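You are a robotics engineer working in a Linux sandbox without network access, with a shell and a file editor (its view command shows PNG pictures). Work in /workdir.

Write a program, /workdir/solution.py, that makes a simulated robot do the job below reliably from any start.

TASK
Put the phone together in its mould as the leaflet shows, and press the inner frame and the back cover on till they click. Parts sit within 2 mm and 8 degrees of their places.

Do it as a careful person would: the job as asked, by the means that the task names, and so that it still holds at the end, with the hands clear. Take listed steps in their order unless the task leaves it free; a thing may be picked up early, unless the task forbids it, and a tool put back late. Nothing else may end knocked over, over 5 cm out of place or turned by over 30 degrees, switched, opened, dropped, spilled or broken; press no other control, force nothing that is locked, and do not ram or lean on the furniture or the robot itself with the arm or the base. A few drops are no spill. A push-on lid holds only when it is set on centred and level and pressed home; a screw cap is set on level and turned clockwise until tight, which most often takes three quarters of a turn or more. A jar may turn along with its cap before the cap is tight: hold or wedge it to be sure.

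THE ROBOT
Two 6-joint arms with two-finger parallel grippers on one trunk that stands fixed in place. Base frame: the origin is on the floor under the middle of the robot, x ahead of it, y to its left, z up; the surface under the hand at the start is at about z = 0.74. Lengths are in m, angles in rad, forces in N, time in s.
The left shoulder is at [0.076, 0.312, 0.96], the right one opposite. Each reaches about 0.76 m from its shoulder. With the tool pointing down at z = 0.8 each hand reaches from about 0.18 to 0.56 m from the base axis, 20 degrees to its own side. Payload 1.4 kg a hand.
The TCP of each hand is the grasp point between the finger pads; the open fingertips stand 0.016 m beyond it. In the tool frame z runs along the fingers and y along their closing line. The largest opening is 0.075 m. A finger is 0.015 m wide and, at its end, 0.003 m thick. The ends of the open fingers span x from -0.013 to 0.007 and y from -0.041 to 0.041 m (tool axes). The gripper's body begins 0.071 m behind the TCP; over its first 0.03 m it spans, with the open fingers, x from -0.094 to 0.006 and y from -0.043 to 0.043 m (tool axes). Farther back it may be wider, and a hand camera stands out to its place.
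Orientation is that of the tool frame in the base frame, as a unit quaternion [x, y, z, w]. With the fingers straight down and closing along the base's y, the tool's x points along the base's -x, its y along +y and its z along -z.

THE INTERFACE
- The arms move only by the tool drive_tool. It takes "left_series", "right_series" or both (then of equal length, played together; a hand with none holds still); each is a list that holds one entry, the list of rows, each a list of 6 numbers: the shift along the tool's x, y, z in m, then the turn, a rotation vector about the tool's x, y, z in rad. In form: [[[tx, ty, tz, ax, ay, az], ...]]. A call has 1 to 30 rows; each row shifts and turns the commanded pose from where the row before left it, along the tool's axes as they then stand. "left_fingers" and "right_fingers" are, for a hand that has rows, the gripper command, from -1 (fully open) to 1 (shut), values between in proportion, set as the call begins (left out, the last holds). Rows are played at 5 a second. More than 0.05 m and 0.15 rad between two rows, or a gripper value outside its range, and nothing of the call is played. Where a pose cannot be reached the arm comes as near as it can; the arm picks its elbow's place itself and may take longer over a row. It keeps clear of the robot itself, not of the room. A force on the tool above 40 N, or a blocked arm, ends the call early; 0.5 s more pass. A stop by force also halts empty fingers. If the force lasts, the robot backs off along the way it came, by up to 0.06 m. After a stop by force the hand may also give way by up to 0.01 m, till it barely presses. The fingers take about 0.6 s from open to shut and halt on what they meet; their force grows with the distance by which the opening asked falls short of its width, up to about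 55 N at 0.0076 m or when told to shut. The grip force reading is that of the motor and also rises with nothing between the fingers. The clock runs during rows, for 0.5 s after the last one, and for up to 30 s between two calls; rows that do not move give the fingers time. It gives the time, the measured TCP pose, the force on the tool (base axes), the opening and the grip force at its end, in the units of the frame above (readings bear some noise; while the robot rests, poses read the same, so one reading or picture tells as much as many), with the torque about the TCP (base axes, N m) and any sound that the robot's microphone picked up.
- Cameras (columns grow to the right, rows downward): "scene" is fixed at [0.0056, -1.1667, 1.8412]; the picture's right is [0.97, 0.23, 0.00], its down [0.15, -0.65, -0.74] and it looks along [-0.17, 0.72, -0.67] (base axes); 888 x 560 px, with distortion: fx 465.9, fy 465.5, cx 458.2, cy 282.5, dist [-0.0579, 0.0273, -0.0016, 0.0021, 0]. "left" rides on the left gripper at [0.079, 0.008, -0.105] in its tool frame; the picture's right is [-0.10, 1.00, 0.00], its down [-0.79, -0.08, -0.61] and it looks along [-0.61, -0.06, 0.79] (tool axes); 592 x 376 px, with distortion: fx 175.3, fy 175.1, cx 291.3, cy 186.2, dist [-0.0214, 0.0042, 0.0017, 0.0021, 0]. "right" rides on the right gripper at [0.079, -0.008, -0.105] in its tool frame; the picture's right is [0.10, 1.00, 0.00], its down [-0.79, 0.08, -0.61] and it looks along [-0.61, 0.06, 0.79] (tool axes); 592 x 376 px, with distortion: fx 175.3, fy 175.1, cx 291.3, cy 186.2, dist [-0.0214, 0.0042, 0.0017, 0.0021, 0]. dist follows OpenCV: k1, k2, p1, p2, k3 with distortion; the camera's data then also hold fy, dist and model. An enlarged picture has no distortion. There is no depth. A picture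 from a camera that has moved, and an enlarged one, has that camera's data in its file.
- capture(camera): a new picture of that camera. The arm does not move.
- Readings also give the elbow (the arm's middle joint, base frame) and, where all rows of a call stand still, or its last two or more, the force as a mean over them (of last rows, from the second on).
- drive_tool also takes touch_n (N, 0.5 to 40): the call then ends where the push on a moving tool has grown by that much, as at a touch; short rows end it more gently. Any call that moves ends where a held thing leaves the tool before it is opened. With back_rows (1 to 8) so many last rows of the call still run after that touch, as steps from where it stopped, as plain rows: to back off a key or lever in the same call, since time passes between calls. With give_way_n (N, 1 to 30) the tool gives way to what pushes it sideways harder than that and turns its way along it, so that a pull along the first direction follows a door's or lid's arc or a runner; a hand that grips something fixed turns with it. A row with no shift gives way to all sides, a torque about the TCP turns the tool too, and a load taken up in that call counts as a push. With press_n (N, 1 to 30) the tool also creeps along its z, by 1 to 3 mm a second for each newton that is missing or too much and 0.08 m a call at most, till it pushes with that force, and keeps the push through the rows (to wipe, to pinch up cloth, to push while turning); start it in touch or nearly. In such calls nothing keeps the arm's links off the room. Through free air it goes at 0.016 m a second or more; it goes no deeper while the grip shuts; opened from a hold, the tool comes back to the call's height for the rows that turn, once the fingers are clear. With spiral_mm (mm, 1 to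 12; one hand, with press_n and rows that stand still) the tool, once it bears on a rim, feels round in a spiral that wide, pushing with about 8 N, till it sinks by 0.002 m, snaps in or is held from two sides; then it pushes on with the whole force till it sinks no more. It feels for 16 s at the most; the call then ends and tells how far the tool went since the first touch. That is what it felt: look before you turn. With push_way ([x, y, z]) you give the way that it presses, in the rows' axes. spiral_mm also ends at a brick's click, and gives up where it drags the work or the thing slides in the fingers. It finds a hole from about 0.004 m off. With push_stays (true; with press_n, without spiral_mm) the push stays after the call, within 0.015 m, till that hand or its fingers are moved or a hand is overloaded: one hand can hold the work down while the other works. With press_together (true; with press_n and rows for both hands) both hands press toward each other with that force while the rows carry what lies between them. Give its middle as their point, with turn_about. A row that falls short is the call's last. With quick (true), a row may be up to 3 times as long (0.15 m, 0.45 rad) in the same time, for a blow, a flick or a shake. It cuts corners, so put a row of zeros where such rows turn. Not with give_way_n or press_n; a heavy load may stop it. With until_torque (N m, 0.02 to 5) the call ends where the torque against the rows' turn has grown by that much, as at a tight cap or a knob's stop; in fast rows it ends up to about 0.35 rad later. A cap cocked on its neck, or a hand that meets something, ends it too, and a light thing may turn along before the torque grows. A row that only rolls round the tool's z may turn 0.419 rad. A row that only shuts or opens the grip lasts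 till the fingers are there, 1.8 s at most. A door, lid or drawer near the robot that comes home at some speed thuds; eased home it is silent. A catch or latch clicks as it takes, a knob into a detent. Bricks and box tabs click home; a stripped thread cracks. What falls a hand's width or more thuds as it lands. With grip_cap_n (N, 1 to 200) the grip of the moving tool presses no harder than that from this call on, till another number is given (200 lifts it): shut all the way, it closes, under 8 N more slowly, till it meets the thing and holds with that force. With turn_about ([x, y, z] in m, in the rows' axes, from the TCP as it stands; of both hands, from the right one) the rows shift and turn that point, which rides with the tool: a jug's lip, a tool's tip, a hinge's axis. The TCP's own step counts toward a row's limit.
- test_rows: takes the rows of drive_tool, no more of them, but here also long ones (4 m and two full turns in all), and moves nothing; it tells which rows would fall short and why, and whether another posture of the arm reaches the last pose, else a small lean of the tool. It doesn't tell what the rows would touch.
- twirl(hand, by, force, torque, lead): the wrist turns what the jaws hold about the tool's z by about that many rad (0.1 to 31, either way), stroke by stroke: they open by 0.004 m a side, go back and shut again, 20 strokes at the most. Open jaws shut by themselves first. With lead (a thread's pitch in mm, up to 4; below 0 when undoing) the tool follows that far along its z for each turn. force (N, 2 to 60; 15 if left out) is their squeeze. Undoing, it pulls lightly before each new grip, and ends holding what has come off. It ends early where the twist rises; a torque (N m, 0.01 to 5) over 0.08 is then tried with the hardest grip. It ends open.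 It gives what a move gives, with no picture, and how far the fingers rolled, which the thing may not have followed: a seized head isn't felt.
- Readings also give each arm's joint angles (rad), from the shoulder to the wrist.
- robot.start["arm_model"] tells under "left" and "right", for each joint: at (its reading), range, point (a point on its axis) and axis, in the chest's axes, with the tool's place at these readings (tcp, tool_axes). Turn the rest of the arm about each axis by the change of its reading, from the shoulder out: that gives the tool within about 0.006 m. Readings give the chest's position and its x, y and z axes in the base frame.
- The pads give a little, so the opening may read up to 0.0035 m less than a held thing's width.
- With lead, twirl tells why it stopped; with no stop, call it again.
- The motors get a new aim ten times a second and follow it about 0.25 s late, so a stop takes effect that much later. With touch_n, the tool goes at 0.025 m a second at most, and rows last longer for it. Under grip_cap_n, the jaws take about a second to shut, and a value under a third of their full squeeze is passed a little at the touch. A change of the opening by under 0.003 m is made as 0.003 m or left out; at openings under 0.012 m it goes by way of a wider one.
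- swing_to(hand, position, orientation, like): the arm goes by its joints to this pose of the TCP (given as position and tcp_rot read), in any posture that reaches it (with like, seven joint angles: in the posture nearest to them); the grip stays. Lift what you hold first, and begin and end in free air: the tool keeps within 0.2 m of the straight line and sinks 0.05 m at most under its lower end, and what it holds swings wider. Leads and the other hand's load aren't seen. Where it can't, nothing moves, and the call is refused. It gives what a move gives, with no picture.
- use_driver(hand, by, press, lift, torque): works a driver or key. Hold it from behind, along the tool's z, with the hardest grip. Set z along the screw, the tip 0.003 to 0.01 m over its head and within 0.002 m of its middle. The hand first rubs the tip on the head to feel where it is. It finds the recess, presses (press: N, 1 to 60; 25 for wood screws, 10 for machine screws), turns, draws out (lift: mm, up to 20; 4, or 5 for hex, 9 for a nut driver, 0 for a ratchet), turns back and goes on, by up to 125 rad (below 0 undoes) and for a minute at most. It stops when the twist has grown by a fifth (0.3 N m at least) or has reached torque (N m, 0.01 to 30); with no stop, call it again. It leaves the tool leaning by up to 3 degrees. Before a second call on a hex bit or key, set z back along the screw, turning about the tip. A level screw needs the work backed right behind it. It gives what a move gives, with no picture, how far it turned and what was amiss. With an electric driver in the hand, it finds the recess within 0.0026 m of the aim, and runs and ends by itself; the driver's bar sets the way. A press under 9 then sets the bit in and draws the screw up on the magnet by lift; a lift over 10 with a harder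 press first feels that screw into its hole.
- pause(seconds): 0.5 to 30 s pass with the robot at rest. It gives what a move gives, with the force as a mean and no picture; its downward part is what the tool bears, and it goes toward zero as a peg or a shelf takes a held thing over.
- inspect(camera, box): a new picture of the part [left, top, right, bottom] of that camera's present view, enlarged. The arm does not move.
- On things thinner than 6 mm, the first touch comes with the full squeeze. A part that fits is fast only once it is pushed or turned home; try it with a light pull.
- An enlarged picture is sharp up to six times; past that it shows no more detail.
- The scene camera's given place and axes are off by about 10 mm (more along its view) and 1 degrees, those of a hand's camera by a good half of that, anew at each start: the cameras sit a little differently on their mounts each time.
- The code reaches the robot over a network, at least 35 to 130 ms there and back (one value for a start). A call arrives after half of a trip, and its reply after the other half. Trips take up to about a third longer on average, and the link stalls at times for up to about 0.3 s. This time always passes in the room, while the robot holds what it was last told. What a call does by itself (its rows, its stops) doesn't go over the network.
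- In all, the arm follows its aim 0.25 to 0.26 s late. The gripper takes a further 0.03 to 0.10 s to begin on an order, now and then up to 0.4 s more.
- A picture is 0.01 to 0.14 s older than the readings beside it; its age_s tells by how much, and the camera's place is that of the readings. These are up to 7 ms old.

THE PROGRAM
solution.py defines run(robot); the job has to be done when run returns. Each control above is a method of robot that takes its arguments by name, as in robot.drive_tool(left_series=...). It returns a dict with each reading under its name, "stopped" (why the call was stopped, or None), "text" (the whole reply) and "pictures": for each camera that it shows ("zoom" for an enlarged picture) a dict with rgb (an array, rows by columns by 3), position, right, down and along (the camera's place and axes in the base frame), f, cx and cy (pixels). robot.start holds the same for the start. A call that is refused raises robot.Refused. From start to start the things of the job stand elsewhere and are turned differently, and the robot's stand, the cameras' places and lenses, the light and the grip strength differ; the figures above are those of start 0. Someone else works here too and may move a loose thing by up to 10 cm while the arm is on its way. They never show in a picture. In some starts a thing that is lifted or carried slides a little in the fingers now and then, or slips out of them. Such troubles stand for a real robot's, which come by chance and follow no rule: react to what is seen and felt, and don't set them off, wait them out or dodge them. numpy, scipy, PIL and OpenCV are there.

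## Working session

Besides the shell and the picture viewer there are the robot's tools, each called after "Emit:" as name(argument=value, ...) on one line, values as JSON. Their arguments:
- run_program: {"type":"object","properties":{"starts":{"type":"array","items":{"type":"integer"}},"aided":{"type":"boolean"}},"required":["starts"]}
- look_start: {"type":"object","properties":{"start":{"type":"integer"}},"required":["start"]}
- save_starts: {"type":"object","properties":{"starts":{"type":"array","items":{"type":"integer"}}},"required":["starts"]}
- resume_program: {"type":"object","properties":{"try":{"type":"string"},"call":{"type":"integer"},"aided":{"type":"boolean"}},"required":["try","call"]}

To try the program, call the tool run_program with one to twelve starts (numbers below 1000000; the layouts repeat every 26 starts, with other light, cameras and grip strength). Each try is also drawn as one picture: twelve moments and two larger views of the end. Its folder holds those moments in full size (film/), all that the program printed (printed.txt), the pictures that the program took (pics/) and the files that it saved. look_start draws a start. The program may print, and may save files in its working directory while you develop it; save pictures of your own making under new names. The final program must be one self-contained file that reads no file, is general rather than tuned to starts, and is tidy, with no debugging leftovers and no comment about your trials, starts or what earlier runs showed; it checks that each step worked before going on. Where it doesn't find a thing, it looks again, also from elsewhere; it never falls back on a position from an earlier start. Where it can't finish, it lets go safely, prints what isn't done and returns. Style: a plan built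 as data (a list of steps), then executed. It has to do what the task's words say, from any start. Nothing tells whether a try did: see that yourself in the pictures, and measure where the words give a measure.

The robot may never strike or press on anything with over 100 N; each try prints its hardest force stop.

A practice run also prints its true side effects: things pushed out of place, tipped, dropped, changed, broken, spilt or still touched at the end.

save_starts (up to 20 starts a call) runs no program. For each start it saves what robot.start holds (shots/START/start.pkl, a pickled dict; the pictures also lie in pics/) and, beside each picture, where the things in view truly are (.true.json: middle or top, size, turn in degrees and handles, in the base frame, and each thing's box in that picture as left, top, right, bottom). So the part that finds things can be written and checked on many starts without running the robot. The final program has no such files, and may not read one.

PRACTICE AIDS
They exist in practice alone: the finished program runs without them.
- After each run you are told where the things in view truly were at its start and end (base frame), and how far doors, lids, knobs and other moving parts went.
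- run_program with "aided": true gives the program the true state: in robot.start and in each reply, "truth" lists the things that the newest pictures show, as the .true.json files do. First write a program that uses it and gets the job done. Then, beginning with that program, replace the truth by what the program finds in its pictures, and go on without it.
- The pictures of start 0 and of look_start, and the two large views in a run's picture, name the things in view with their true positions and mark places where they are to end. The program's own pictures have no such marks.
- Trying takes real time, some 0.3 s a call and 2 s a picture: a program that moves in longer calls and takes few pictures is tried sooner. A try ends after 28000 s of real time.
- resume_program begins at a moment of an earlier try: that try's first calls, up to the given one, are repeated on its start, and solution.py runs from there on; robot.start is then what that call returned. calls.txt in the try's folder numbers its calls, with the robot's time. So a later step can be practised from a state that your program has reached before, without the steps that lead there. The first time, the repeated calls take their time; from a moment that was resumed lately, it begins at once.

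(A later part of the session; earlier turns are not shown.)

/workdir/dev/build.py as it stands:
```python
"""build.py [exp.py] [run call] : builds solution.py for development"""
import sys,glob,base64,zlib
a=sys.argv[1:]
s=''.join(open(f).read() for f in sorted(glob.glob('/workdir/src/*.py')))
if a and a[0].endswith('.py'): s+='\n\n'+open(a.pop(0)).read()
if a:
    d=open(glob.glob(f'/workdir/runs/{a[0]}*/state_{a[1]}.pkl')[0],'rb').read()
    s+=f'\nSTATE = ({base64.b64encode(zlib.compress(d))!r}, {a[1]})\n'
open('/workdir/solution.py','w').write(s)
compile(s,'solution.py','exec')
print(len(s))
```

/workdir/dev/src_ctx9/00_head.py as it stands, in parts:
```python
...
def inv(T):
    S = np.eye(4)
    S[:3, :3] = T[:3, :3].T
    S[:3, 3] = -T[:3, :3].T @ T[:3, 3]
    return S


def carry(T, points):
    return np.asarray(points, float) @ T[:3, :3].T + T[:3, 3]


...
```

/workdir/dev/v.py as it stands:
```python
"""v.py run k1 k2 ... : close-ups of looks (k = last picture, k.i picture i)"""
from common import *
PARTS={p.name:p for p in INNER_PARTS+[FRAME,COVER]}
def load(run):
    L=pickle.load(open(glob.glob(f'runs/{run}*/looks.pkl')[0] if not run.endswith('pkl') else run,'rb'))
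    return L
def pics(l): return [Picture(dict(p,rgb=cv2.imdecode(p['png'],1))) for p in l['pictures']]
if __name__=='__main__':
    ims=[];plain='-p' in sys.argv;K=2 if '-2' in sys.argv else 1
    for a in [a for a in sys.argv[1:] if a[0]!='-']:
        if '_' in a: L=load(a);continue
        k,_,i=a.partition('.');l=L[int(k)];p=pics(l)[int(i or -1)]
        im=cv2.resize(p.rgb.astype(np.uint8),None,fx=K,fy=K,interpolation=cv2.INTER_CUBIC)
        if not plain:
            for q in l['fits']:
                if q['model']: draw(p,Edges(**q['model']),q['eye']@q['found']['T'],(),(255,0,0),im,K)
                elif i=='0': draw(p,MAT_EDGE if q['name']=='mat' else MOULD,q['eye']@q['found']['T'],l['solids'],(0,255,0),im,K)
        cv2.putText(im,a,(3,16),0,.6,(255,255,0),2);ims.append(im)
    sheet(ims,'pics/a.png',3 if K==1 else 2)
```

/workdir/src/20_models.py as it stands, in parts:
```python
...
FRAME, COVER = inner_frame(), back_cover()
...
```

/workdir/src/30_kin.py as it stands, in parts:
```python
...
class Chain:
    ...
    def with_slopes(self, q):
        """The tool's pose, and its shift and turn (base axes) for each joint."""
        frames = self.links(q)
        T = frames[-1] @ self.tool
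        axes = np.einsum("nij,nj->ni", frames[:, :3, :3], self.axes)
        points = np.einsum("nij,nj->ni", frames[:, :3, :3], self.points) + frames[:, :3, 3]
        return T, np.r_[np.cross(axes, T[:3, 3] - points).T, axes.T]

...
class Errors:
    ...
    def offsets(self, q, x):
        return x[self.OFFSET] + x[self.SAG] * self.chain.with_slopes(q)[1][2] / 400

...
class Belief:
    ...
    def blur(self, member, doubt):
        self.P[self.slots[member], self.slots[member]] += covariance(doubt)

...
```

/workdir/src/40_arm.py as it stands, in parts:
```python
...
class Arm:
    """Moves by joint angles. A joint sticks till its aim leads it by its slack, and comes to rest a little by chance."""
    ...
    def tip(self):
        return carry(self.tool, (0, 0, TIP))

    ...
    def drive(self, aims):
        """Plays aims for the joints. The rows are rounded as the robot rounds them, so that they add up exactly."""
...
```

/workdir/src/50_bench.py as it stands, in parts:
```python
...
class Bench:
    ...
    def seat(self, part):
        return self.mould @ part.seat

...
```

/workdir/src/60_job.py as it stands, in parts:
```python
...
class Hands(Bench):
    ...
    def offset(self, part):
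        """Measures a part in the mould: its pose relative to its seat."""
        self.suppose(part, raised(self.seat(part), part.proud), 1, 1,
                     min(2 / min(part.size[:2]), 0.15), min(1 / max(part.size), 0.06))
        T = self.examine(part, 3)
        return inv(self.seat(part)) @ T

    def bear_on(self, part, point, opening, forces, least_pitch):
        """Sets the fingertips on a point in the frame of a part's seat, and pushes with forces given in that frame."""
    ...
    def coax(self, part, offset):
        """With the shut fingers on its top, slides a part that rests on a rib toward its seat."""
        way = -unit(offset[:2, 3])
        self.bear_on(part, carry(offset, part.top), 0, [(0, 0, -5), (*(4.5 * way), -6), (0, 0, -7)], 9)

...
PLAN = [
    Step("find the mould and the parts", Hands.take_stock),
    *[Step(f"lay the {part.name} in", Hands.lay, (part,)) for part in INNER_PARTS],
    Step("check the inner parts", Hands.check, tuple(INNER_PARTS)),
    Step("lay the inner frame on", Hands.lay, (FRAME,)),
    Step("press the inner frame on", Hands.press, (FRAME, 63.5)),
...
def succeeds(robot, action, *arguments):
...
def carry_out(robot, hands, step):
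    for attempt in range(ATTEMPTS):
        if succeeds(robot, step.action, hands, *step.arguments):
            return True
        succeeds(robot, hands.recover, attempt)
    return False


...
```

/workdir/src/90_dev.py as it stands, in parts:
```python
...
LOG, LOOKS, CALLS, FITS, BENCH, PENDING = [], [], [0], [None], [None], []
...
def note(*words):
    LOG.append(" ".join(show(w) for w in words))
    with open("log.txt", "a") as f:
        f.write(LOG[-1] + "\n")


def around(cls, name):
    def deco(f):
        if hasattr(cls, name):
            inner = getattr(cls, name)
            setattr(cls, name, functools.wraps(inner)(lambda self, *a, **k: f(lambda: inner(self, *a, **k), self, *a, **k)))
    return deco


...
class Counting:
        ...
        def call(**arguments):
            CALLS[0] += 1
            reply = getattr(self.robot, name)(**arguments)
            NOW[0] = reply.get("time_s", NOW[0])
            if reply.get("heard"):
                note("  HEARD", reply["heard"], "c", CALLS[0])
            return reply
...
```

View /workdir/pics/a.png

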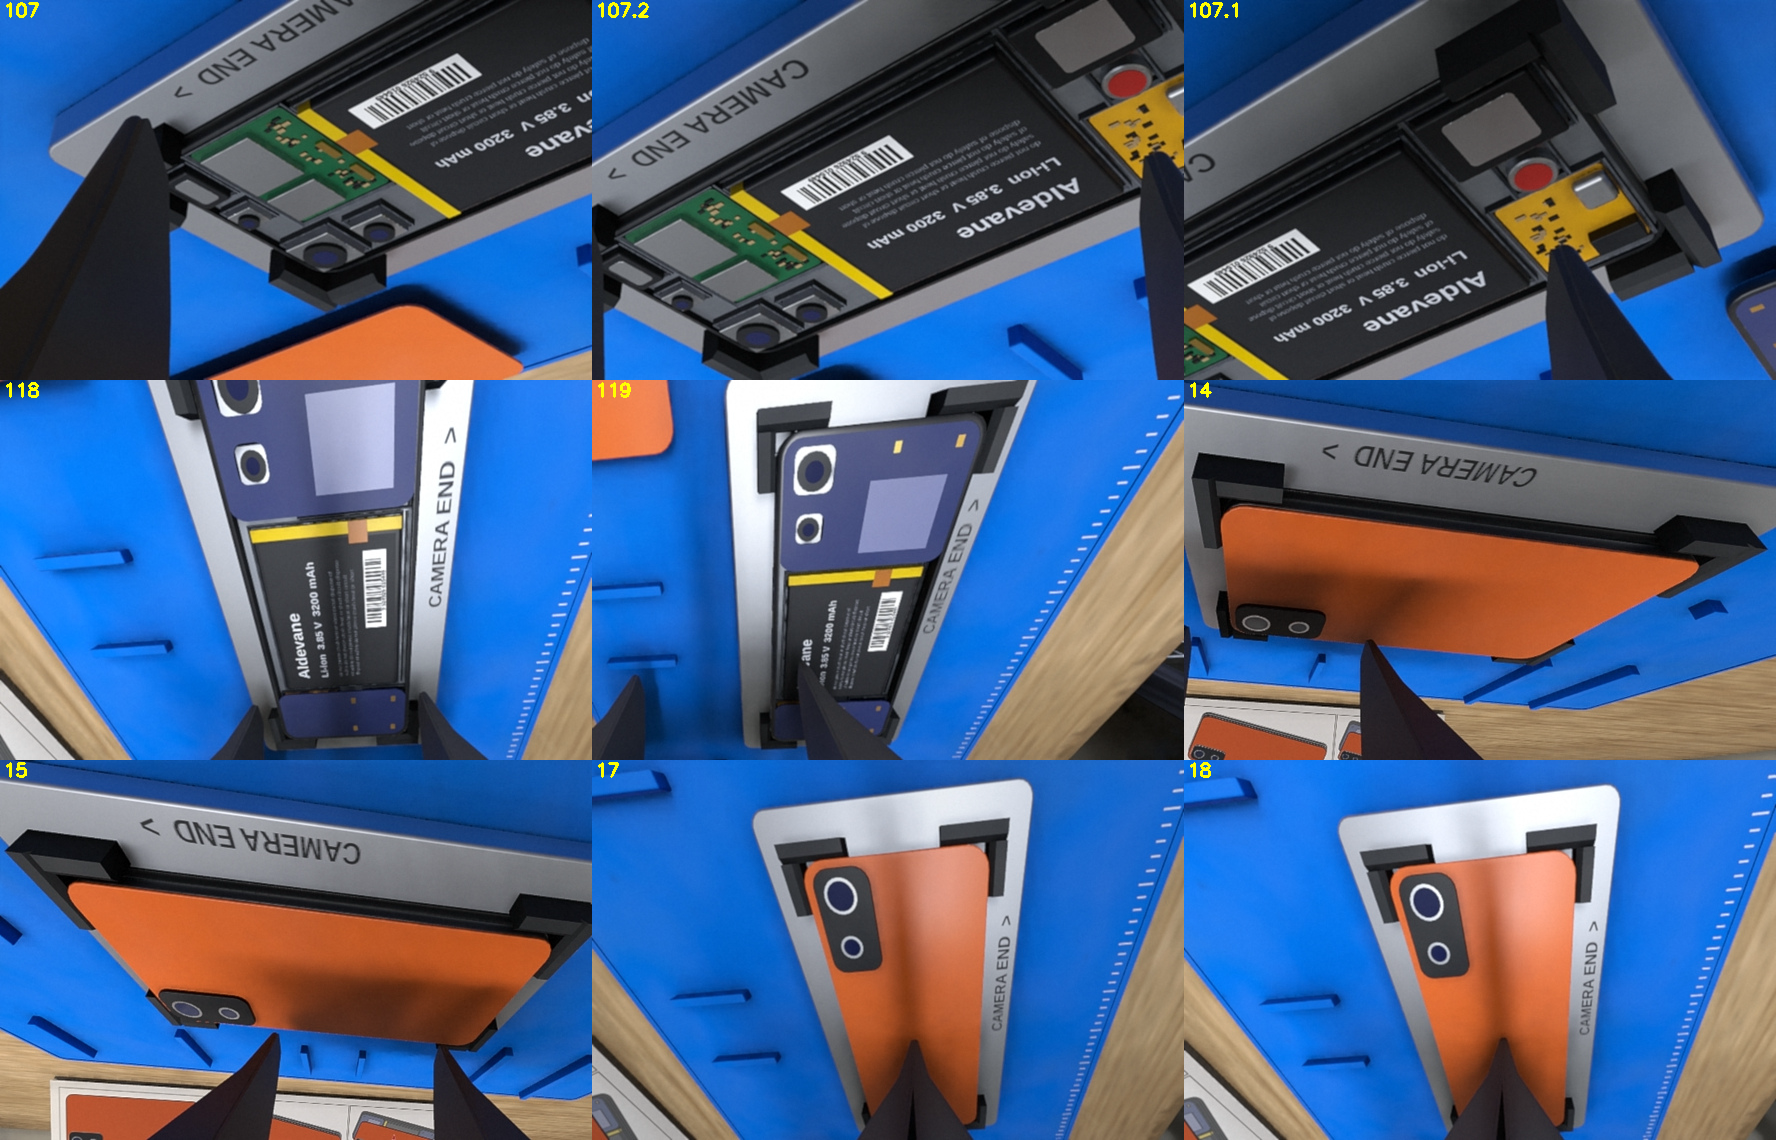

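```bash
cd /workdir && cat > exp/pop.py <<'E'
def push(self, point, forces):
    start, clicks, frame = self.q, self.clicks, self.errors.frame()
    T, slopes = self.chain.with_slopes(start + self.errors.offsets(start, self.errors.x))
    lever, last = carry(frame, point) - T[:3, 3], start
    read = self.read
    def logged(reply):
        read(reply)
        note("   c", CALLS[0], "tip", self.tip.round(1), "F", (np.array(reply[self.side + "_force"]) @ frame[:3, :3]).round(1), reply.get("heard"))
    self.read = logged
    for force in np.array(forces) @ frame[:3, :3].T:
        aim = start + slopes.T @ np.r_[force, np.cross(lever, force)] / self.STIFFNESS
        self.drive(np.r_[np.linspace(last, aim, 5)[1:], [aim, aim]] + self.bias)
        last = aim
        if self.clicks > clicks:
            break
    self.drive(np.linspace(last, start, 6)[1:] + self.bias)
    self.read = read
Arm.push = push


def EXPERIMENT(hands):
    off = inv(hands.seat(COVER)) @ hands.poses[COVER]
    hands.coax(COVER, off)
    hands.offset(COVER)
    hands.bear_on(COVER, (0, 0, 2.9), 0, [(0, 0, -force) for force in (8, 16, 20, 24, 27, 30)], 0)
    hands.offset(COVER)
    succeeds(hands.robot, hands.park)
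E
python3 dev/build.py exp/pop.py 036_start119 745
```

```text
220343
```

Emit:
resume_program(try="036_start119", call=745, aided=true)

```text
start 119: the program ran to its end; ended at 1383 s after 55 calls; force stops 0; side effects: none; picture: runs/038_start119/film.png
truly, at the start (base frame, m): green logic board middle [0.438, -0.115, 0.752], turned -87.0 degrees; yellow charging board middle [0.438, 0.175, 0.752], turned -94.0 degrees; large rear camera middle [0.498, -0.105, 0.753], turned -84.0 degrees; small rear camera middle [0.498, -0.165, 0.753], turned -92.0 degrees; earpiece middle [0.413, -0.17, 0.752], turned -94.0 degrees; loudspeaker middle [0.438, 0.235, 0.752], turned -84.0 degrees; slim battery middle [0.601, 0.035, 0.752], turned -87.0 degrees; dark blue inner frame middle [0.598, 0.183, 0.752], turned -90.0 degrees; orange back cover middle [0.598, -0.113, 0.752], turned -90.0 degrees; stripped phone chassis middle [0.493, 0.035, 0.755], turned -90.0 degrees; aluminium phone mould middle [0.493, 0.035, 0.753], turned -90.0 degrees; blue parts mat middle [0.513, 0.035, 0.745], turned -90.0 degrees
truly, at the end (base frame, m): dark blue inner frame middle [0.494, 0.035, 0.761], turned -90.0 degrees; orange back cover middle [0.494, 0.035, 0.764], turned -90.0 degrees
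```

```bash
cd /workdir; cut -c1-200 runs/038_start119/log.txt | grep -v "^  File\|^    [a-z~]"
```

```text
  COAX back cover
  L0l t1304 c750 tip [ -2.5 -14.   19.9] d [-2.  -0.7 -1.1] mou 0.92/294 mat 0.86/60 
  AIM left c 751
  L1l t1309 c754 tip [  1.7 -12.9  16.9] d [ 1.1 -0.5 -0.1] mou 0.97/310 mat 0.94/111 
  L2l t1318 c758 tip [  0.6 -13.7  12.3] d [-0.2 -0.3 -0.2] mou 0.94/300 mat 0.95/112 
  HOPS 4 first [-0.  1.  0.] rms [0.9 1.3 0.6] bias [ 0.   0.1 -0.4  0.2 -0.1 -0. ]
   c 760 tip [  2.8 -11.7  10.7] F [1.  0.2 5.3] None
   c 761 tip [ -1.  -15.8   9.8] F [4.4 6.3 6. ] None
   c 762 tip [  0.6 -13.6  10.3] F [-4.1 -7.1  5.1] None
   c 763 tip [  3.7 -10.9  12.8] F [ 2.4  3.9 -0.1] None
  L3l t1330 c767 tip [  1.4 -11.4  17.6] d [-1.   0.5 -0.1] mou 0.79/245 mat 0.97/94 bac 0.77/157 [0.59 -19.58 8.72 -0.19 0.50 0.24] 
  L4l t1336 c772 tip [-56.6  21.9  17.8] d [1.6 0.2 1.4] mou 0.76/237 mat 1.00/78 bac 0.84/200 [0.17 -19.91 8.91 -0.72 0.06 0.02] 
  OFFSET back cover [-0.09 -0.51 1.41 -0.72 0.06 -0.35] sd z 0.09 c 772
  L5l t1344 c776 tip [ -4.9 -16.3  21.2] d [-1.2  1.9  0.1] mou 0.96/240 mat 1.00/111 
  AIM left c 777
  L6l t1350 c780 tip [ -4.7 -20.6  15.9] d [ 1.3 -0.9 -0.2] mou 0.96/239 mat 1.00/113 
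  L7l t1356 c783 tip [ -4.9 -20.2  11. ] d [ 0.3 -0.3  0.1] mou 0.95/237 mat 1.00/112 
  HOPS 3 first [-1.2 -0.2  0.3] rms [0.8 0.2 0.9] bias [-0.   0.1 -0.2  0.  -0.1 -0.1]
   c 785 tip [ -5.2 -19.7   8.6] F [-0.3 -3.9  7.9] None
   c 786 tip [ -5.7 -20.4   6.8] F [ 1.1  1.4 15.1] None
   c 787 tip [ -5.9 -21.5   5.4] F [ 1.2  2.3 18.9] None
  HEARD snap c 788
   c 788 tip [ -6.6 -22.9   3.5] F [-0.1 -1.8 21.1] snap
  HEARD pop, pop c 789
   c 789 tip [ -4.2 -18.9  12.2] F [ 1.9  3.2 -0.4] pop, pop
  L8l t1371 c794 tip [ -5.1 -19.5  20.6] d [-0.1  0.2 -0.1] mou 0.95/235 mat 1.00/110 bac 0.93/238 [-0.00 -19.53 9.05 0.13 0.44 0.04] 
  L9l t1374 c797 tip [-40.   39.4  18.1] d [0.1 0.2 0.4] mou 0.95/185 mat 0.70/43 bac 0.99/181 [0.01 -19.64 9.09 0.62 0.30 0.03] 
  OFFSET back cover [-0.21 -0.06 1.59 0.62 0.30 -0.30] sd z 0.10 c 797
  AIM left c 798
END calls 800 cpu 4.27
```

```bash
cd /workdir && python3 -c "
import json,glob
f=sorted(glob.glob('shots/5/pics/*true.json'))
print(f)
d=json.load(open(f[0]))
for t in (d if isinstance(d,list) else d.get('things',d)): print(t)
" | cut -c1-260; python3 dev/v.py 029_start119 107.3 107.1 119 -p -2; grep -n "large camera" -A22 runs/029_start119/log.txt | sed -n '24,75p' | cut -c1-190
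```

```text
['shots/5/pics/000_left.true.json', 'shots/5/pics/000_right.true.json', 'shots/5/pics/000_scene.true.json']
{'name': 'green logic board', 'centre': [0.338, -0.165, 0.752], 'size': [0.03, 0.039, 0.004], 'yaw': -87.0, 'tilt': 0, 'foot_top_z': [0.75, 0.754], 'box': [-2, 158, 31, 177]}
{'name': 'yellow charging board', 'centre': [0.338, 0.125, 0.752], 'size': [0.024, 0.028, 0.004], 'yaw': -94.0, 'tilt': 0, 'foot_top_z': [0.75, 0.754], 'box': [135, 145, 154, 159]}
{'name': 'large rear camera', 'centre': [0.398, -0.155, 0.753], 'size': [0.015, 0.015, 0.006], 'yaw': -84.0, 'tilt': 0, 'foot_top_z': [0.75, 0.755], 'box': [40, 186, 53, 193]}
{'name': 'small rear camera', 'centre': [0.398, -0.215, 0.753], 'size': [0.011, 0.011, 0.005], 'yaw': -92.0, 'tilt': 0, 'foot_top_z': [0.75, 0.755], 'box': [18, 189, 29, 194]}
{'name': 'tiny selfie camera', 'centre': [0.353, -0.22, 0.752], 'size': [0.008, 0.008, 0.004], 'yaw': -87.0, 'tilt': 0, 'foot_top_z': [0.75, 0.754], 'box': [-6, 174, 4, 178]}
{'name': 'earpiece', 'centre': [0.313, -0.22, 0.752], 'size': [0.008, 0.015, 0.004], 'yaw': -94.0, 'tilt': 0, 'foot_top_z': [0.75, 0.754]}
{'name': 'loudspeaker', 'centre': [0.338, 0.185, 0.752], 'size': [0.024, 0.019, 0.004], 'yaw': -84.0, 'tilt': 0, 'foot_top_z': [0.75, 0.754], 'box': [163, 143, 181, 154]}
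{'name': 'vibration motor', 'centre': [0.398, 0.125, 0.752], 'size': [0.01, 0.01, 0.004], 'yaw': -92.0, 'tilt': 0, 'foot_top_z': [0.75, 0.754], 'box': [158, 174, 163, 179]}
{'name': 'slim battery', 'centre': [0.501, -0.015, 0.752], 'size': [0.07, 0.056, 0.004], 'yaw': -87.0, 'tilt': 0, 'foot_top_z': [0.75, 0.754], 'box': [111, 205, 151, 224]}
{'name': 'dark blue inner frame', 'centre': [0.498, 0.133, 0.752], 'size': [0.15, 0.068, 0.004], 'yaw': -90.0, 'tilt': 0, 'foot_top_z': [0.75, 0.754], 'box': [151, 195, 213, 220]}
{'name': 'orange back cover', 'centre': [0.498, -0.163, 0.752], 'size': [0.15, 0.068, 0.003], 'yaw': -90.0, 'tilt': 0, 'foot_top_z': [0.75, 0.753], 'box': [45, 207, 114, 228]}
{'name': 'stripped phone chassis', 'centre': [0.393, -0.015, 0.755], 'size': [0.15, 0.068, 0.005], 'yaw': -90.0, 'tilt': 0, 'foot_top_z': [0.753, 0.758], 'box': [56, 167, 138, 197]}
{'name': 'aluminium phone mould', 'centre': [0.393, -0.015, 0.753], 'size': [0.184, 0.102, 0.02], 'yaw': -90.0, 'tilt': 0, 'foot_top_z': [0.743, 0.763], 'box': [43, 155, 154, 201]}
{'name': 'blue parts mat', 'centre': [0.413, -0.015, 0.745], 'size': [0.48, 0.27, 0.01], 'yaw': -90.0, 'tilt': 0, 'foot_top_z': [0.74, 0.75], 'box': [-6, 113, 219, 230]}
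{'name': 'phone leaflet', 'centre': [0.673, 0.044, 0.873], 'size': [0.42, 0.193, 0.265], 'yaw': -91.0, 'tilt': 0, 'foot_top_z': [0.74, 1.005], 'box': [59, 227, 258, 369]}
--
68:STATE large camera 138
69:PICK large camera right spot [0.00 0.00 0.67 0.00 0.00 180.00] roll/pitch [  0. -21.] elbows (1.27 0.89) cost 11.91 cpu 1.76 c 138
70-  L24r t237 c144 tip [141.3 -17.5  19.6] d [2.  2.3 1.4] all 0.80/584 mat 1.00/249 mou 0.92/116 ++++-+-rul 0.73/33 lar 0.98/82 [139.72 -15.12 -3.20 0.00 0.00 6.22] 
71-  L25r t242 c148 tip [136.5 -18.3  -0.6] d [-0.9 -1.  -0.6] all 0.80/487 mat 1.00/148 mou 0.71/75 +++--+-rul 0.74/32 lar 0.94/79 [139.74 -15.08 -3.20 0.00 0.00 6.21] 
72-  L26r t248 c152 tip [136.6 -15.2  -0.3] d [-0.4  0.4  0.4] all 0.78/476 mat 1.00/152 !mou 0.64/69 +++--+-rul 0.80/33 lar 0.94/79 [139.71 -15.03 -3.20 0.00 0.00 6.21] 
73-  HOPS 3 first [ 0.6 -1.9 -3.3] rms [1.1 0.2 0.7] bias [-0.  -0.  -0.3  0.2 -0.1  0.2]
74-  CLOSED at [0.22 -0.13 0.36 -0.08 -0.26 0.05] opening 14.10 of 15
75-  L27r t252 c156 tip [136.4 -14.9  -0.3] d [0.2 0.1 0.1] all 0.76/441 mat 1.00/142 !mou 0.62/56 +++-+--rul 0.77/36 lar 0.94/59 [138.31 -14.76 -3.20 0.11 -0.21 7.33] 
76-     held 0.92/59 14.10 [0.10 -0.00 -0.03 0.01 0.89 -0.01] to seat [74.81 -16.10 -5.20 0.11 -0.21 7.28]
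77-  IN HAND [-0.95 -0.07 0.41 -0.09 -0.54 -1.02]
78-  L28r t258 c160 tip [62.7  3.7 21.5] d [ 1.6  0.1 -1.2] mou 0.82/507 mat 0.80/35 
79-     held 0.84/54 14.10 [0.08 -0.00 -0.11 0.01 0.41 -0.01] to seat [1.27 2.32 16.53 0.74 -0.07 0.22]
80-  L29r t263 c164 tip [60.7 -0.3 12.3] d [-0.5 -0.2  0.3] mou 0.84/451 !mat 0.00/0 
81-     held 0.84/54 14.10 [0.13 0.00 -0.19 0.01 0.44 -0.01] to seat [-0.79 -2.01 7.35 -0.24 -0.23 -0.10]
82-  L30r t291 c176 tip [61.1  2.7  8.1] d [-0.3 -0.2  0.2] mou 0.74/406 !mat 0.00/0 
83-     held 0.92/59 14.10 [0.13 0.01 -0.10 0.00 0.77 0.01] to seat [-0.38 0.68 3.20 -0.01 0.16 0.13]
84-  L31r t320 c188 tip [61.9  4.3  7. ] d [0.1 0.4 0.1] mou 0.73/392 !mat 0.00/0 
85-     held 0.92/59 14.10 [0.11 0.01 -0.07 0.00 0.78 0.01] to seat [0.51 2.11 2.04 0.12 0.30 -0.04]
86-  L32r t337 c196 tip [61.5  3.   7.7] d [0.4 0.5 0.4] mou 0.78/418 !mat 0.00/0 
87-     held 0.92/59 14.10 [0.10 0.01 -0.05 0.00 0.79 0.01] to seat [0.25 0.94 2.81 -0.05 -0.19 -0.03]
88-  L33r t343 c200 tip [61.2  2.   6.9] d [-0.4 -0.4 -0.4] mou 0.74/399 !mat 0.00/0 
89-     held 0.92/59 14.10 [0.11 0.01 -0.05 0.00 0.81 0.01] to seat [-0.09 -0.24 1.94 -0.11 -0.13 -0.11]
90-  HOPS 29 first [-0.3 -1.6  0.6] rms [0.6 1.1 1.1] bias [-0.  -0.7  1.3 -1.1 -0.2  0.3]
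91:  RELEASE large camera [-0.09 -0.24 1.94 -0.11 -0.13 -0.11] spare 2 c 200
92-  L34r t349 c205 tip [61.4 -0.3 19.2] d [ 0.5 -0.1 -0. ] mou 0.73/682 mat 1.00/23 lar 0.92/77 [63.16 1.44 2.46 0.17 0.64 0.41] MOULD MOVED 0.6
93-  L35r t352 c208 tip [  1.2 -34.6  23.4] d [-0.3  0.4  0.4] mou 0.70/652 mat 1.00/61 !lar 0.19/22 [63.57 1.43 2.68 0.15 0.50 0.41] lar 1.00/84 [63.50 0.95 2.07 -0.26 0.56 0.22] 
94:  OFFSET large camera [0.10 -0.77 0.07 -0.26 0.56 -0.14] sd z 0.43 c 208
95-STATE small camera 208
96-PICK small camera right spot [0.00 0.00 0.62 0.00 0.00 90.00] roll/pitch [  0. -21.] elbows (1.61 0.95) cost 10.61 cpu 2.77 c 208
97-  L36r t362 c212 tip [196.3 -13.1  22.7] d [-3.  -1.   0.6] all 0.82/520 mat 0.99/73 mou 0.86/164 -++++sma 0.93/74 [199.93 -14.94 -3.20 0.00 0.00 -1.27] 
98-  L37r t368 c216 tip [200.7 -11.9   3.3] d [ 0.5 -0.4 -0.6] all 0.83/510 mat 0.98/65 mou 0.82/140 -++++sma 0.94/75 [199.93 -14.98 -3.20 0.00 0.00 -1.16] 
99-  L38r t394 c227 tip [199.8 -12.4  -0.8] d [-0.5  0.2  0.4] all 0.80/490 mat 0.98/65 mou 0.76/130 -++++sma 0.84/67 [199.93 -14.99 -3.20 0.00 0.00 -1.11] 
100-  HOPS 10 first [0.2 0.6 0.7] rms [0.7 0.5 1.1] bias [-0.1 -0.5  0.9 -1.  -0.2  0.1]
101-  CLOSED at [-0.30 0.14 -0.08 0.04 -0.10 -0.14] opening 10.10 of 11
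102-  L39r t398 c231 tip [199.8 -12.2  -0.9] d [0.3 0.3 0.1] all 0.83/458 mat 0.99/76 mou 0.80/137 -++++!sma 0.75/41 [199.46 -13.23 -3.18 -0.03 -0.04 -1.06] sma 0.75/41 [199.51 -13.11 -3.20 
103-     held 0.80/44 10.10 [0.09 -0.00 -0.19 0.00 -0.46 -0.00] to seat [154.56 -15.47 -5.20 0.04 -0.04 -0.79]
104-  IN HAND [-1.96 -0.22 -0.09 0.13 -0.07 -0.70]
105-  L40r t404 c235 tip [47.3  4.8 19.6] d [ 1.   0.4 -1.6] mou 0.74/720 !mat 0.37/18 
106-     held 0.75/41 10.10 [0.01 -0.01 -0.12 0.00 -0.21 -0.00] to seat [2.17 2.22 15.25 -0.17 -0.01 0.33]
107-  L41r t409 c239 tip [44.   0.6  7.9] d [ 0.5 -0.1 -0.6] mou 0.72/665 !mat 0.35/17 
108-     held 0.76/42 10.10 [0.02 -0.01 -0.43 -0.00 -1.84 -0.00] to seat [-1.13 -1.81 3.56 -0.27 -0.09 -0.10]
109-  L42r t424 c246 tip [44.5  1.6  6. ] d [-0.7 -0.5 -0.1] mou 0.72/660 !mat 0.30/16 
110-     held 0.69/38 10.10 [0.02 -0.01 -0.23 -0.00 -0.96 -0.00] to seat [-0.79 -0.96 1.71 0.05 -0.05 0.10]
111-  L43r t436 c252 tip [45.7  3.   6.2] d [0.1 0.4 0.4] mou 0.71/652 mat 0.87/27 
112-     held 0.71/39 10.10 [0.02 -0.01 -0.33 -0.00 -1.39 -0.00] to seat [0.31 0.35 1.87 0.05 -0.04 -0.21]
113-  HOPS 10 first [-1.6 -1.8 -2.3] rms [0.9 1.2 1.4] bias [ 0.  -0.6  1.1 -1.  -0.1  0.2]
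114-  RELEASE small camera [0.31 0.35 1.87 0.05 -0.04 -0.21] spare 2 c 252
115-  L44r t441 c257 tip [45.6  0.7 13.4] d [-0.1  0.1 -0.2] mou 0.71/668 !mat 0.44/15 sma 0.89/71 [45.10 1.65 2.31 1.23 0.29 0.48] 
116-  L45r t448 c262 tip [114.7   2.6  17.5] d [-0.7  0.5  0.5] mou 0.67/578 !mat 0.77/10 sma 0.91/73 [45.10 1.74 2.11 1.03 0.38 0.34] 
```

View /workdir/pics/a.png

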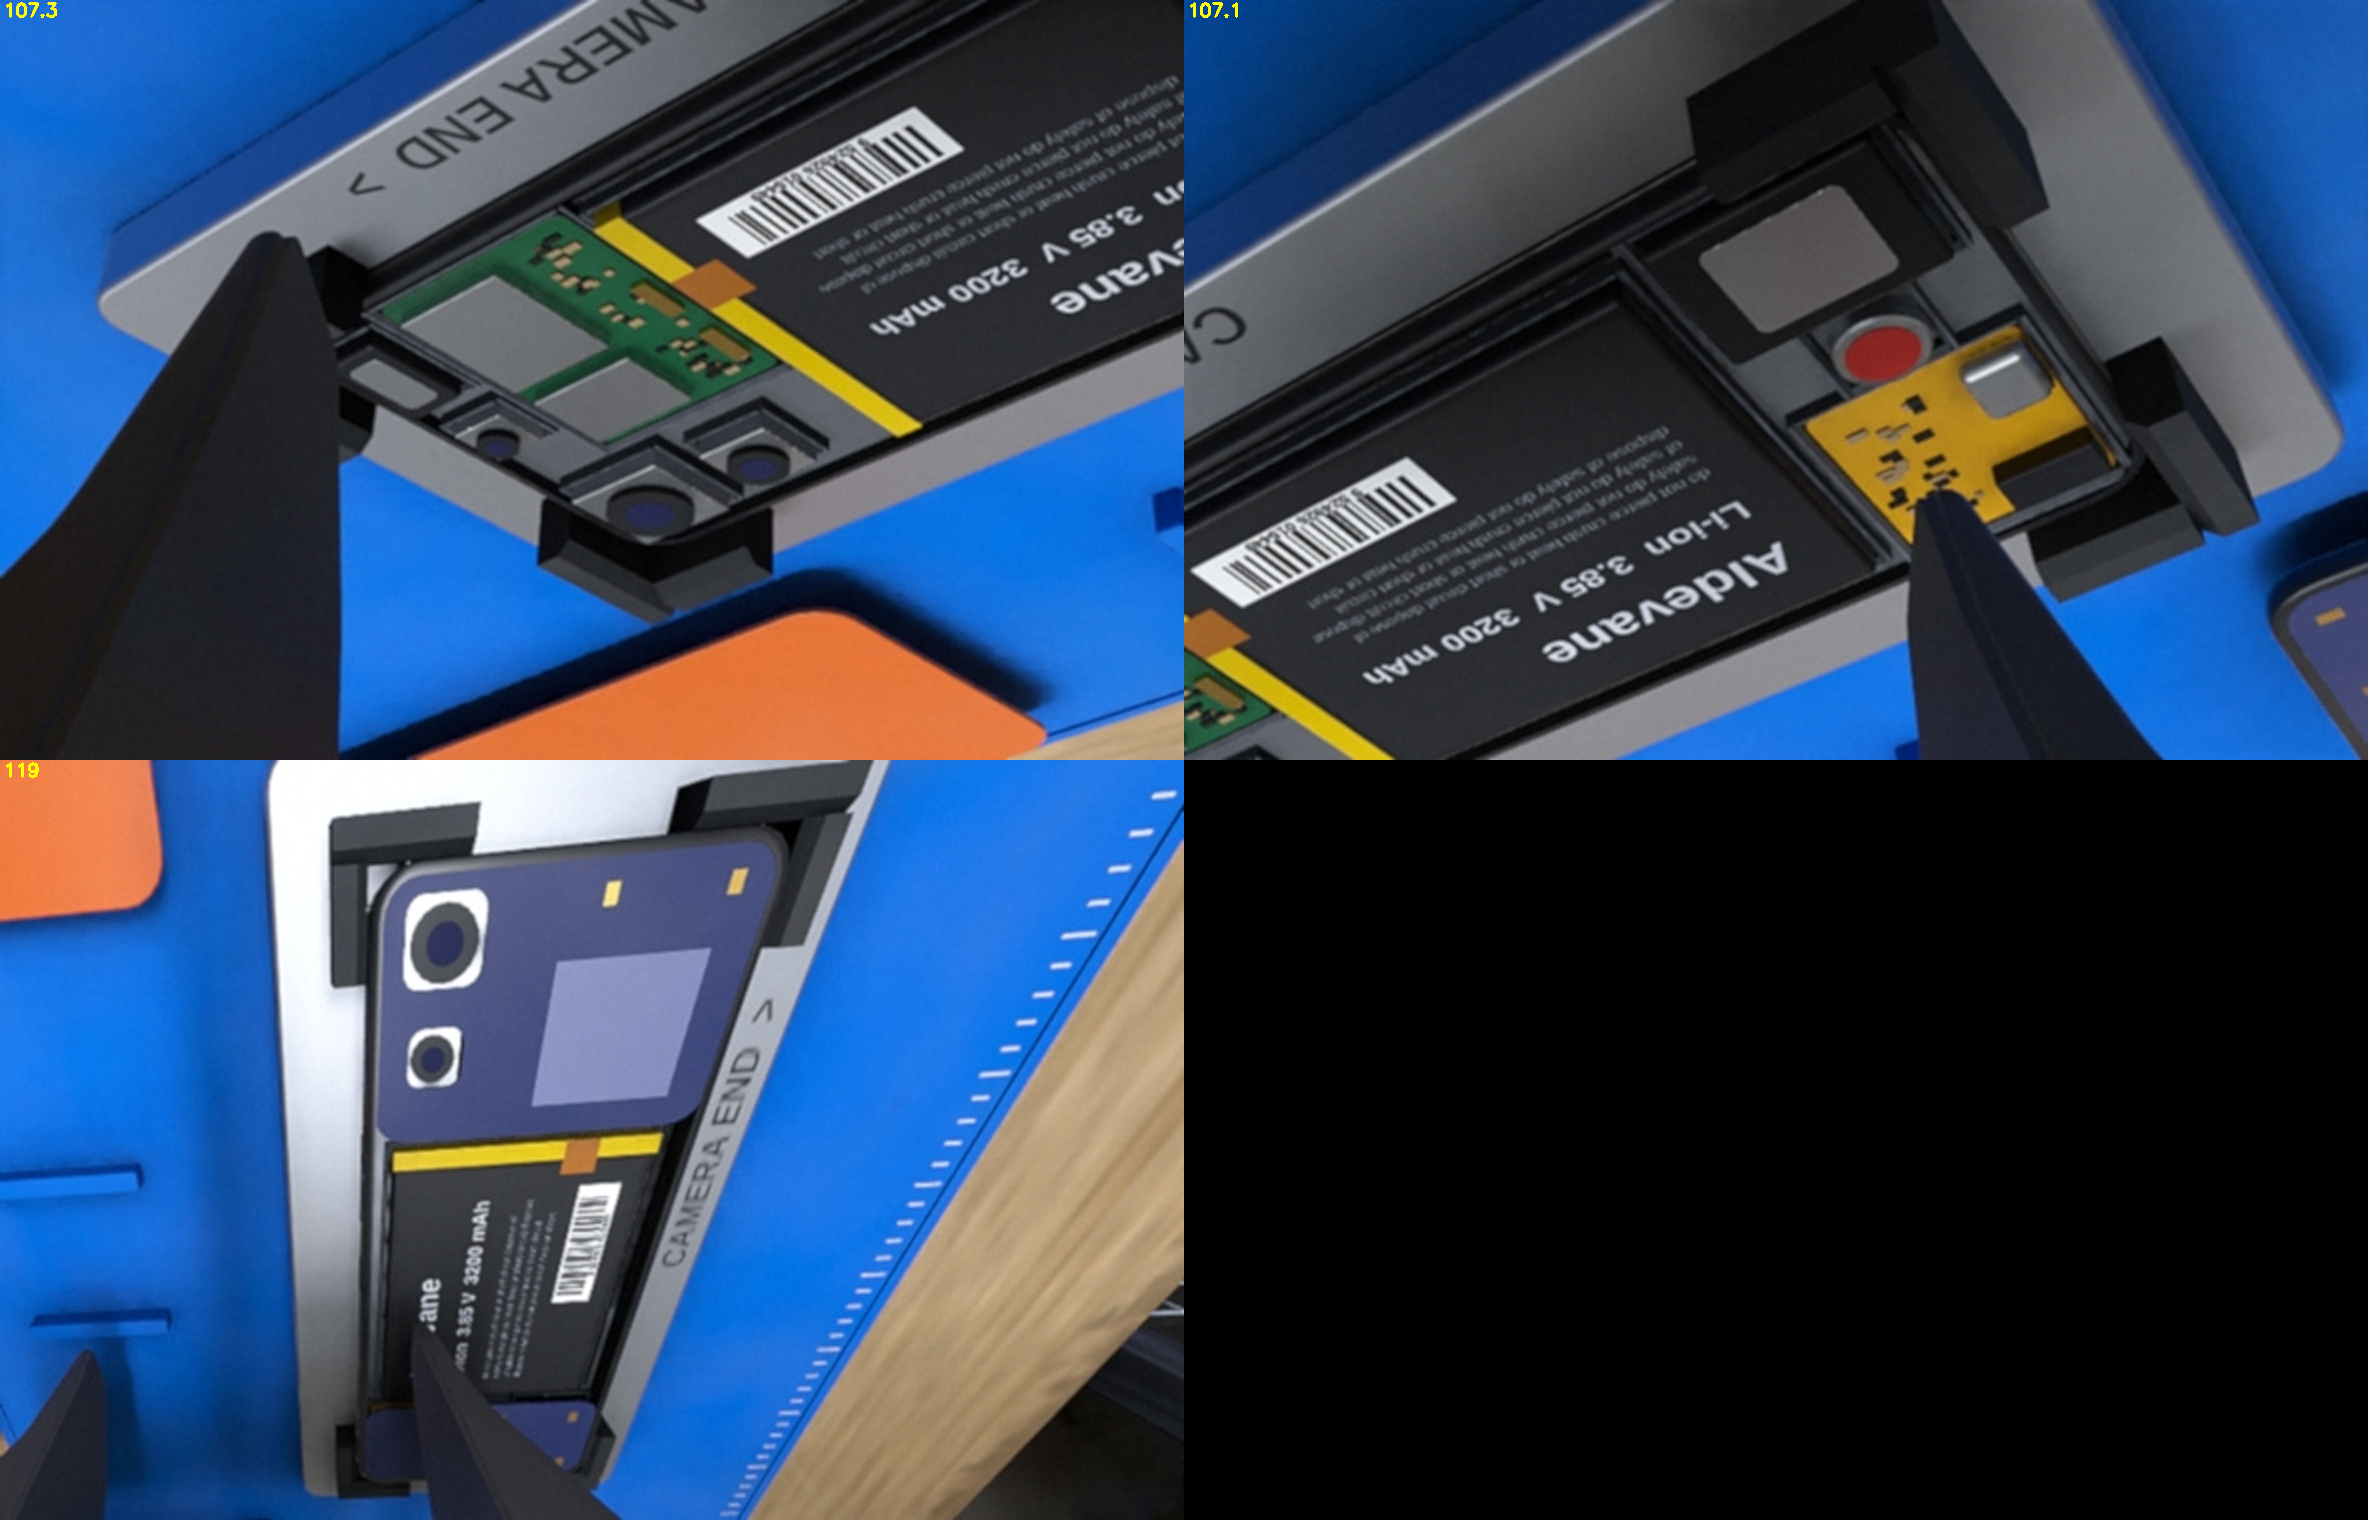

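```bash
cd /workdir && cat > exp/truth.py <<'E'
def truth(robot, tag, camera="left"):
    note("TRUTH", tag)
    for t in robot.capture(camera=camera).get("truth", []):
        if "leaflet" not in t["name"]:
            note("    ", t["name"][-16:], t["centre"], t["yaw"], "tilt", t["tilt"], t["foot_top_z"], {k: v for k, v in t.items() if k not in ("name", "centre", "yaw", "tilt", "foot_top_z", "size", "box")} or "")
E
cat exp/truth.py > exp/pop.py; cat >> exp/pop.py <<'E'

def push(self, point, forces):
    start, clicks, frame = self.q, self.clicks, self.errors.frame()
    T, slopes = self.chain.with_slopes(start + self.errors.offsets(start, self.errors.x))
    lever, last = carry(frame, point) - T[:3, 3], start
    truth(self.robot, "before")
    for force in np.array(forces) @ frame[:3, :3].T:
        aim = start + slopes.T @ np.r_[force, np.cross(lever, force)] / self.STIFFNESS
        self.drive(np.r_[np.linspace(last, aim, 5)[1:], [aim, aim]] + self.bias)
        last = aim
        if self.clicks > clicks:
            break
    truth(self.robot, "pressed")
    self.drive(np.linspace(last, start, 6)[1:] + self.bias)
    truth(self.robot, "after")
Arm.push = push


def EXPERIMENT(hands):
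    hands.bear_on(COVER, (0, 0, 2.9), 0, [(0, 0, -force) for force in (8, 16, 20, 24, 27, 30)], 0)
    succeeds(hands.robot, hands.park)
E
sed -i 's/t\["centre"\], t\["yaw"\], "tilt", t\["tilt"\], t\["foot_top_z"\]/str(t["centre"]), t["yaw"], "tilt", t["tilt"], str(t["foot_top_z"])/' exp/pop.py exp/truth.py; python3 dev/build.py exp/pop.py 036_start119 745
```

```text
220437
```

Emit:
resume_program(try="036_start119", call=745, aided=true)

```text
start 119: the program ran to its end; ended at 1335 s after 24 calls; force stops 0; side effects: none; picture: runs/039_start119/film.png
truly, at the start (base frame, m): green logic board middle [0.438, -0.115, 0.752], turned -87.0 degrees; yellow charging board middle [0.438, 0.175, 0.752], turned -94.0 degrees; large rear camera middle [0.498, -0.105, 0.753], turned -84.0 degrees; small rear camera middle [0.498, -0.165, 0.753], turned -92.0 degrees; earpiece middle [0.413, -0.17, 0.752], turned -94.0 degrees; loudspeaker middle [0.438, 0.235, 0.752], turned -84.0 degrees; slim battery middle [0.601, 0.035, 0.752], turned -87.0 degrees; dark blue inner frame middle [0.598, 0.183, 0.752], turned -90.0 degrees; orange back cover middle [0.598, -0.113, 0.752], turned -90.0 degrees; stripped phone chassis middle [0.493, 0.035, 0.755], turned -90.0 degrees; aluminium phone mould middle [0.493, 0.035, 0.753], turned -90.0 degrees; blue parts mat middle [0.513, 0.035, 0.745], turned -90.0 degrees
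truly, at the end (base frame, m): dark blue inner frame middle [0.494, 0.035, 0.761], turned -90.0 degrees; orange back cover middle [0.494, 0.034, 0.764], turned -90.0 degrees
```

```bash
cd /workdir; cut -c1-200 runs/039_start119/log.txt | grep -v "^  File"
```

```text
  L0l t1304 c750 tip [ -7.6 -18.5  20.1] d [-1.5  0.8 -0.3] mou 0.96/243 mat 1.00/110 
  AIM left c 751
  L1l t1310 c754 tip [ -5.  -20.5  13.3] d [ 0.5 -0.5 -0.4] mou 0.96/239 mat 1.00/111 
  L2l t1313 c756 tip [ -4.6 -19.7  12.3] d [-0.2  0.2  0.4] mou 0.95/237 mat 1.00/111 
  HOPS 2 first [-0.6 -0.6 -2.3] rms [0.5 0.5 0. ] bias [-0.  -0.1 -0.1  0.1 -0.1 -0.2]
TRUTH before
     blue inner frame [0.494, 0.035, 0.76] -90.00 tilt 0 [0.757, 0.762] 
     range back cover [0.494, 0.034, 0.764] -90.00 tilt 0 [0.763, 0.766] 
     ed phone chassis [0.494, 0.035, 0.755] -90.00 tilt 0 [0.753, 0.758] 
     nium phone mould [0.494, 0.035, 0.753] -90.00 tilt 0 [0.743, 0.763] 
     blue parts mat [0.513, 0.035, 0.745] -90.00 tilt 0 [0.74, 0.75] 
  HEARD snap c 763
TRUTH pressed
     blue inner frame [0.494, 0.035, 0.76] -90.00 tilt 1 [0.757, 0.763] 
     range back cover [0.494, 0.035, 0.763] -90.00 tilt 1 [0.761, 0.766] 
     ed phone chassis [0.494, 0.035, 0.755] -90.00 tilt 0 [0.753, 0.757] 
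     nium phone mould [0.494, 0.035, 0.753] -90.00 tilt 0 [0.743, 0.763] 
     blue parts mat [0.513, 0.035, 0.745] -90.00 tilt 0 [0.74, 0.75] 
  HEARD pop, pop c 765
TRUTH after
     blue inner frame [0.494, 0.035, 0.761] -90.00 tilt 0 [0.759, 0.762] 
     range back cover [0.494, 0.034, 0.764] -90.00 tilt 0 [0.763, 0.766] 
     ed phone chassis [0.494, 0.035, 0.755] -90.00 tilt 0 [0.753, 0.758] 
     nium phone mould [0.494, 0.035, 0.753] -90.00 tilt 0 [0.743, 0.763] 
     blue parts mat [0.513, 0.035, 0.745] -90.00 tilt 0 [0.74, 0.75] 
END calls 769 cpu 1.35
```

```bash
cd /workdir && cat exp/truth.py > exp/pop.py; cat >> exp/pop.py <<'E'

@around(Arm, "push")
def _(call, self, *a):
    truth(self.robot, "before", self.side)
    call()
    truth(self.robot, "after", self.side)


def EXPERIMENT(hands):
    truth(hands.robot, "check", hands.active.side)
    truth(hands.robot, "scene", "scene")
    for step in PLAN[-4:-2]:
        carry_out(hands.robot, hands, step)
    hands.belief.blur(FRAME, [1, 1, 1, .02, .02, .01])
    hands.offset(FRAME)
    truth(hands.robot, "end", hands.active.side)
    succeeds(hands.robot, hands.park)
E
python3 dev/build.py exp/pop.py 029_start119 591
```

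```text
206943
```

Emit:
resume_program(try="029_start119", call=591, aided=true)

```text
start 119: the program ran to its end; ended at 1159 s after 96 calls; force stops 0; side effects: none; picture: runs/040_start119/film.png
truly, at the start (base frame, m): green logic board middle [0.438, -0.115, 0.752], turned -87.0 degrees; yellow charging board middle [0.438, 0.175, 0.752], turned -94.0 degrees; large rear camera middle [0.498, -0.105, 0.753], turned -84.0 degrees; small rear camera middle [0.498, -0.165, 0.753], turned -92.0 degrees; earpiece middle [0.413, -0.17, 0.752], turned -94.0 degrees; loudspeaker middle [0.438, 0.235, 0.752], turned -84.0 degrees; slim battery middle [0.601, 0.035, 0.752], turned -87.0 degrees; dark blue inner frame middle [0.598, 0.183, 0.752], turned -90.0 degrees; orange back cover middle [0.598, -0.113, 0.752], turned -90.0 degrees; stripped phone chassis middle [0.493, 0.035, 0.755], turned -90.0 degrees; aluminium phone mould middle [0.493, 0.035, 0.753], turned -90.0 degrees; blue parts mat middle [0.513, 0.035, 0.745], turned -90.0 degrees
truly, at the end (base frame, m): yellow charging board middle [0.509, 0.094, 0.758], turned -89.0 degrees; large rear camera middle [0.515, -0.029, 0.758], turned -90.0 degrees; small rear camera middle [0.515, -0.01, 0.758], turned -89.0 degrees; loudspeaker middle [0.471, 0.093, 0.758], turned -89.0 degrees; slim battery middle [0.493, 0.043, 0.758], turned -89.0 degrees; dark blue inner frame middle [0.493, 0.035, 0.759], turned -90.0 degrees; orange back cover middle [0.598, -0.113, 0.752], turned -90.0 degrees
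Trouble: the left arm was stopped: stopped in row 4 (left hand): the arm was blocked (hand on something outside); the commanded pose is now the measured one
```

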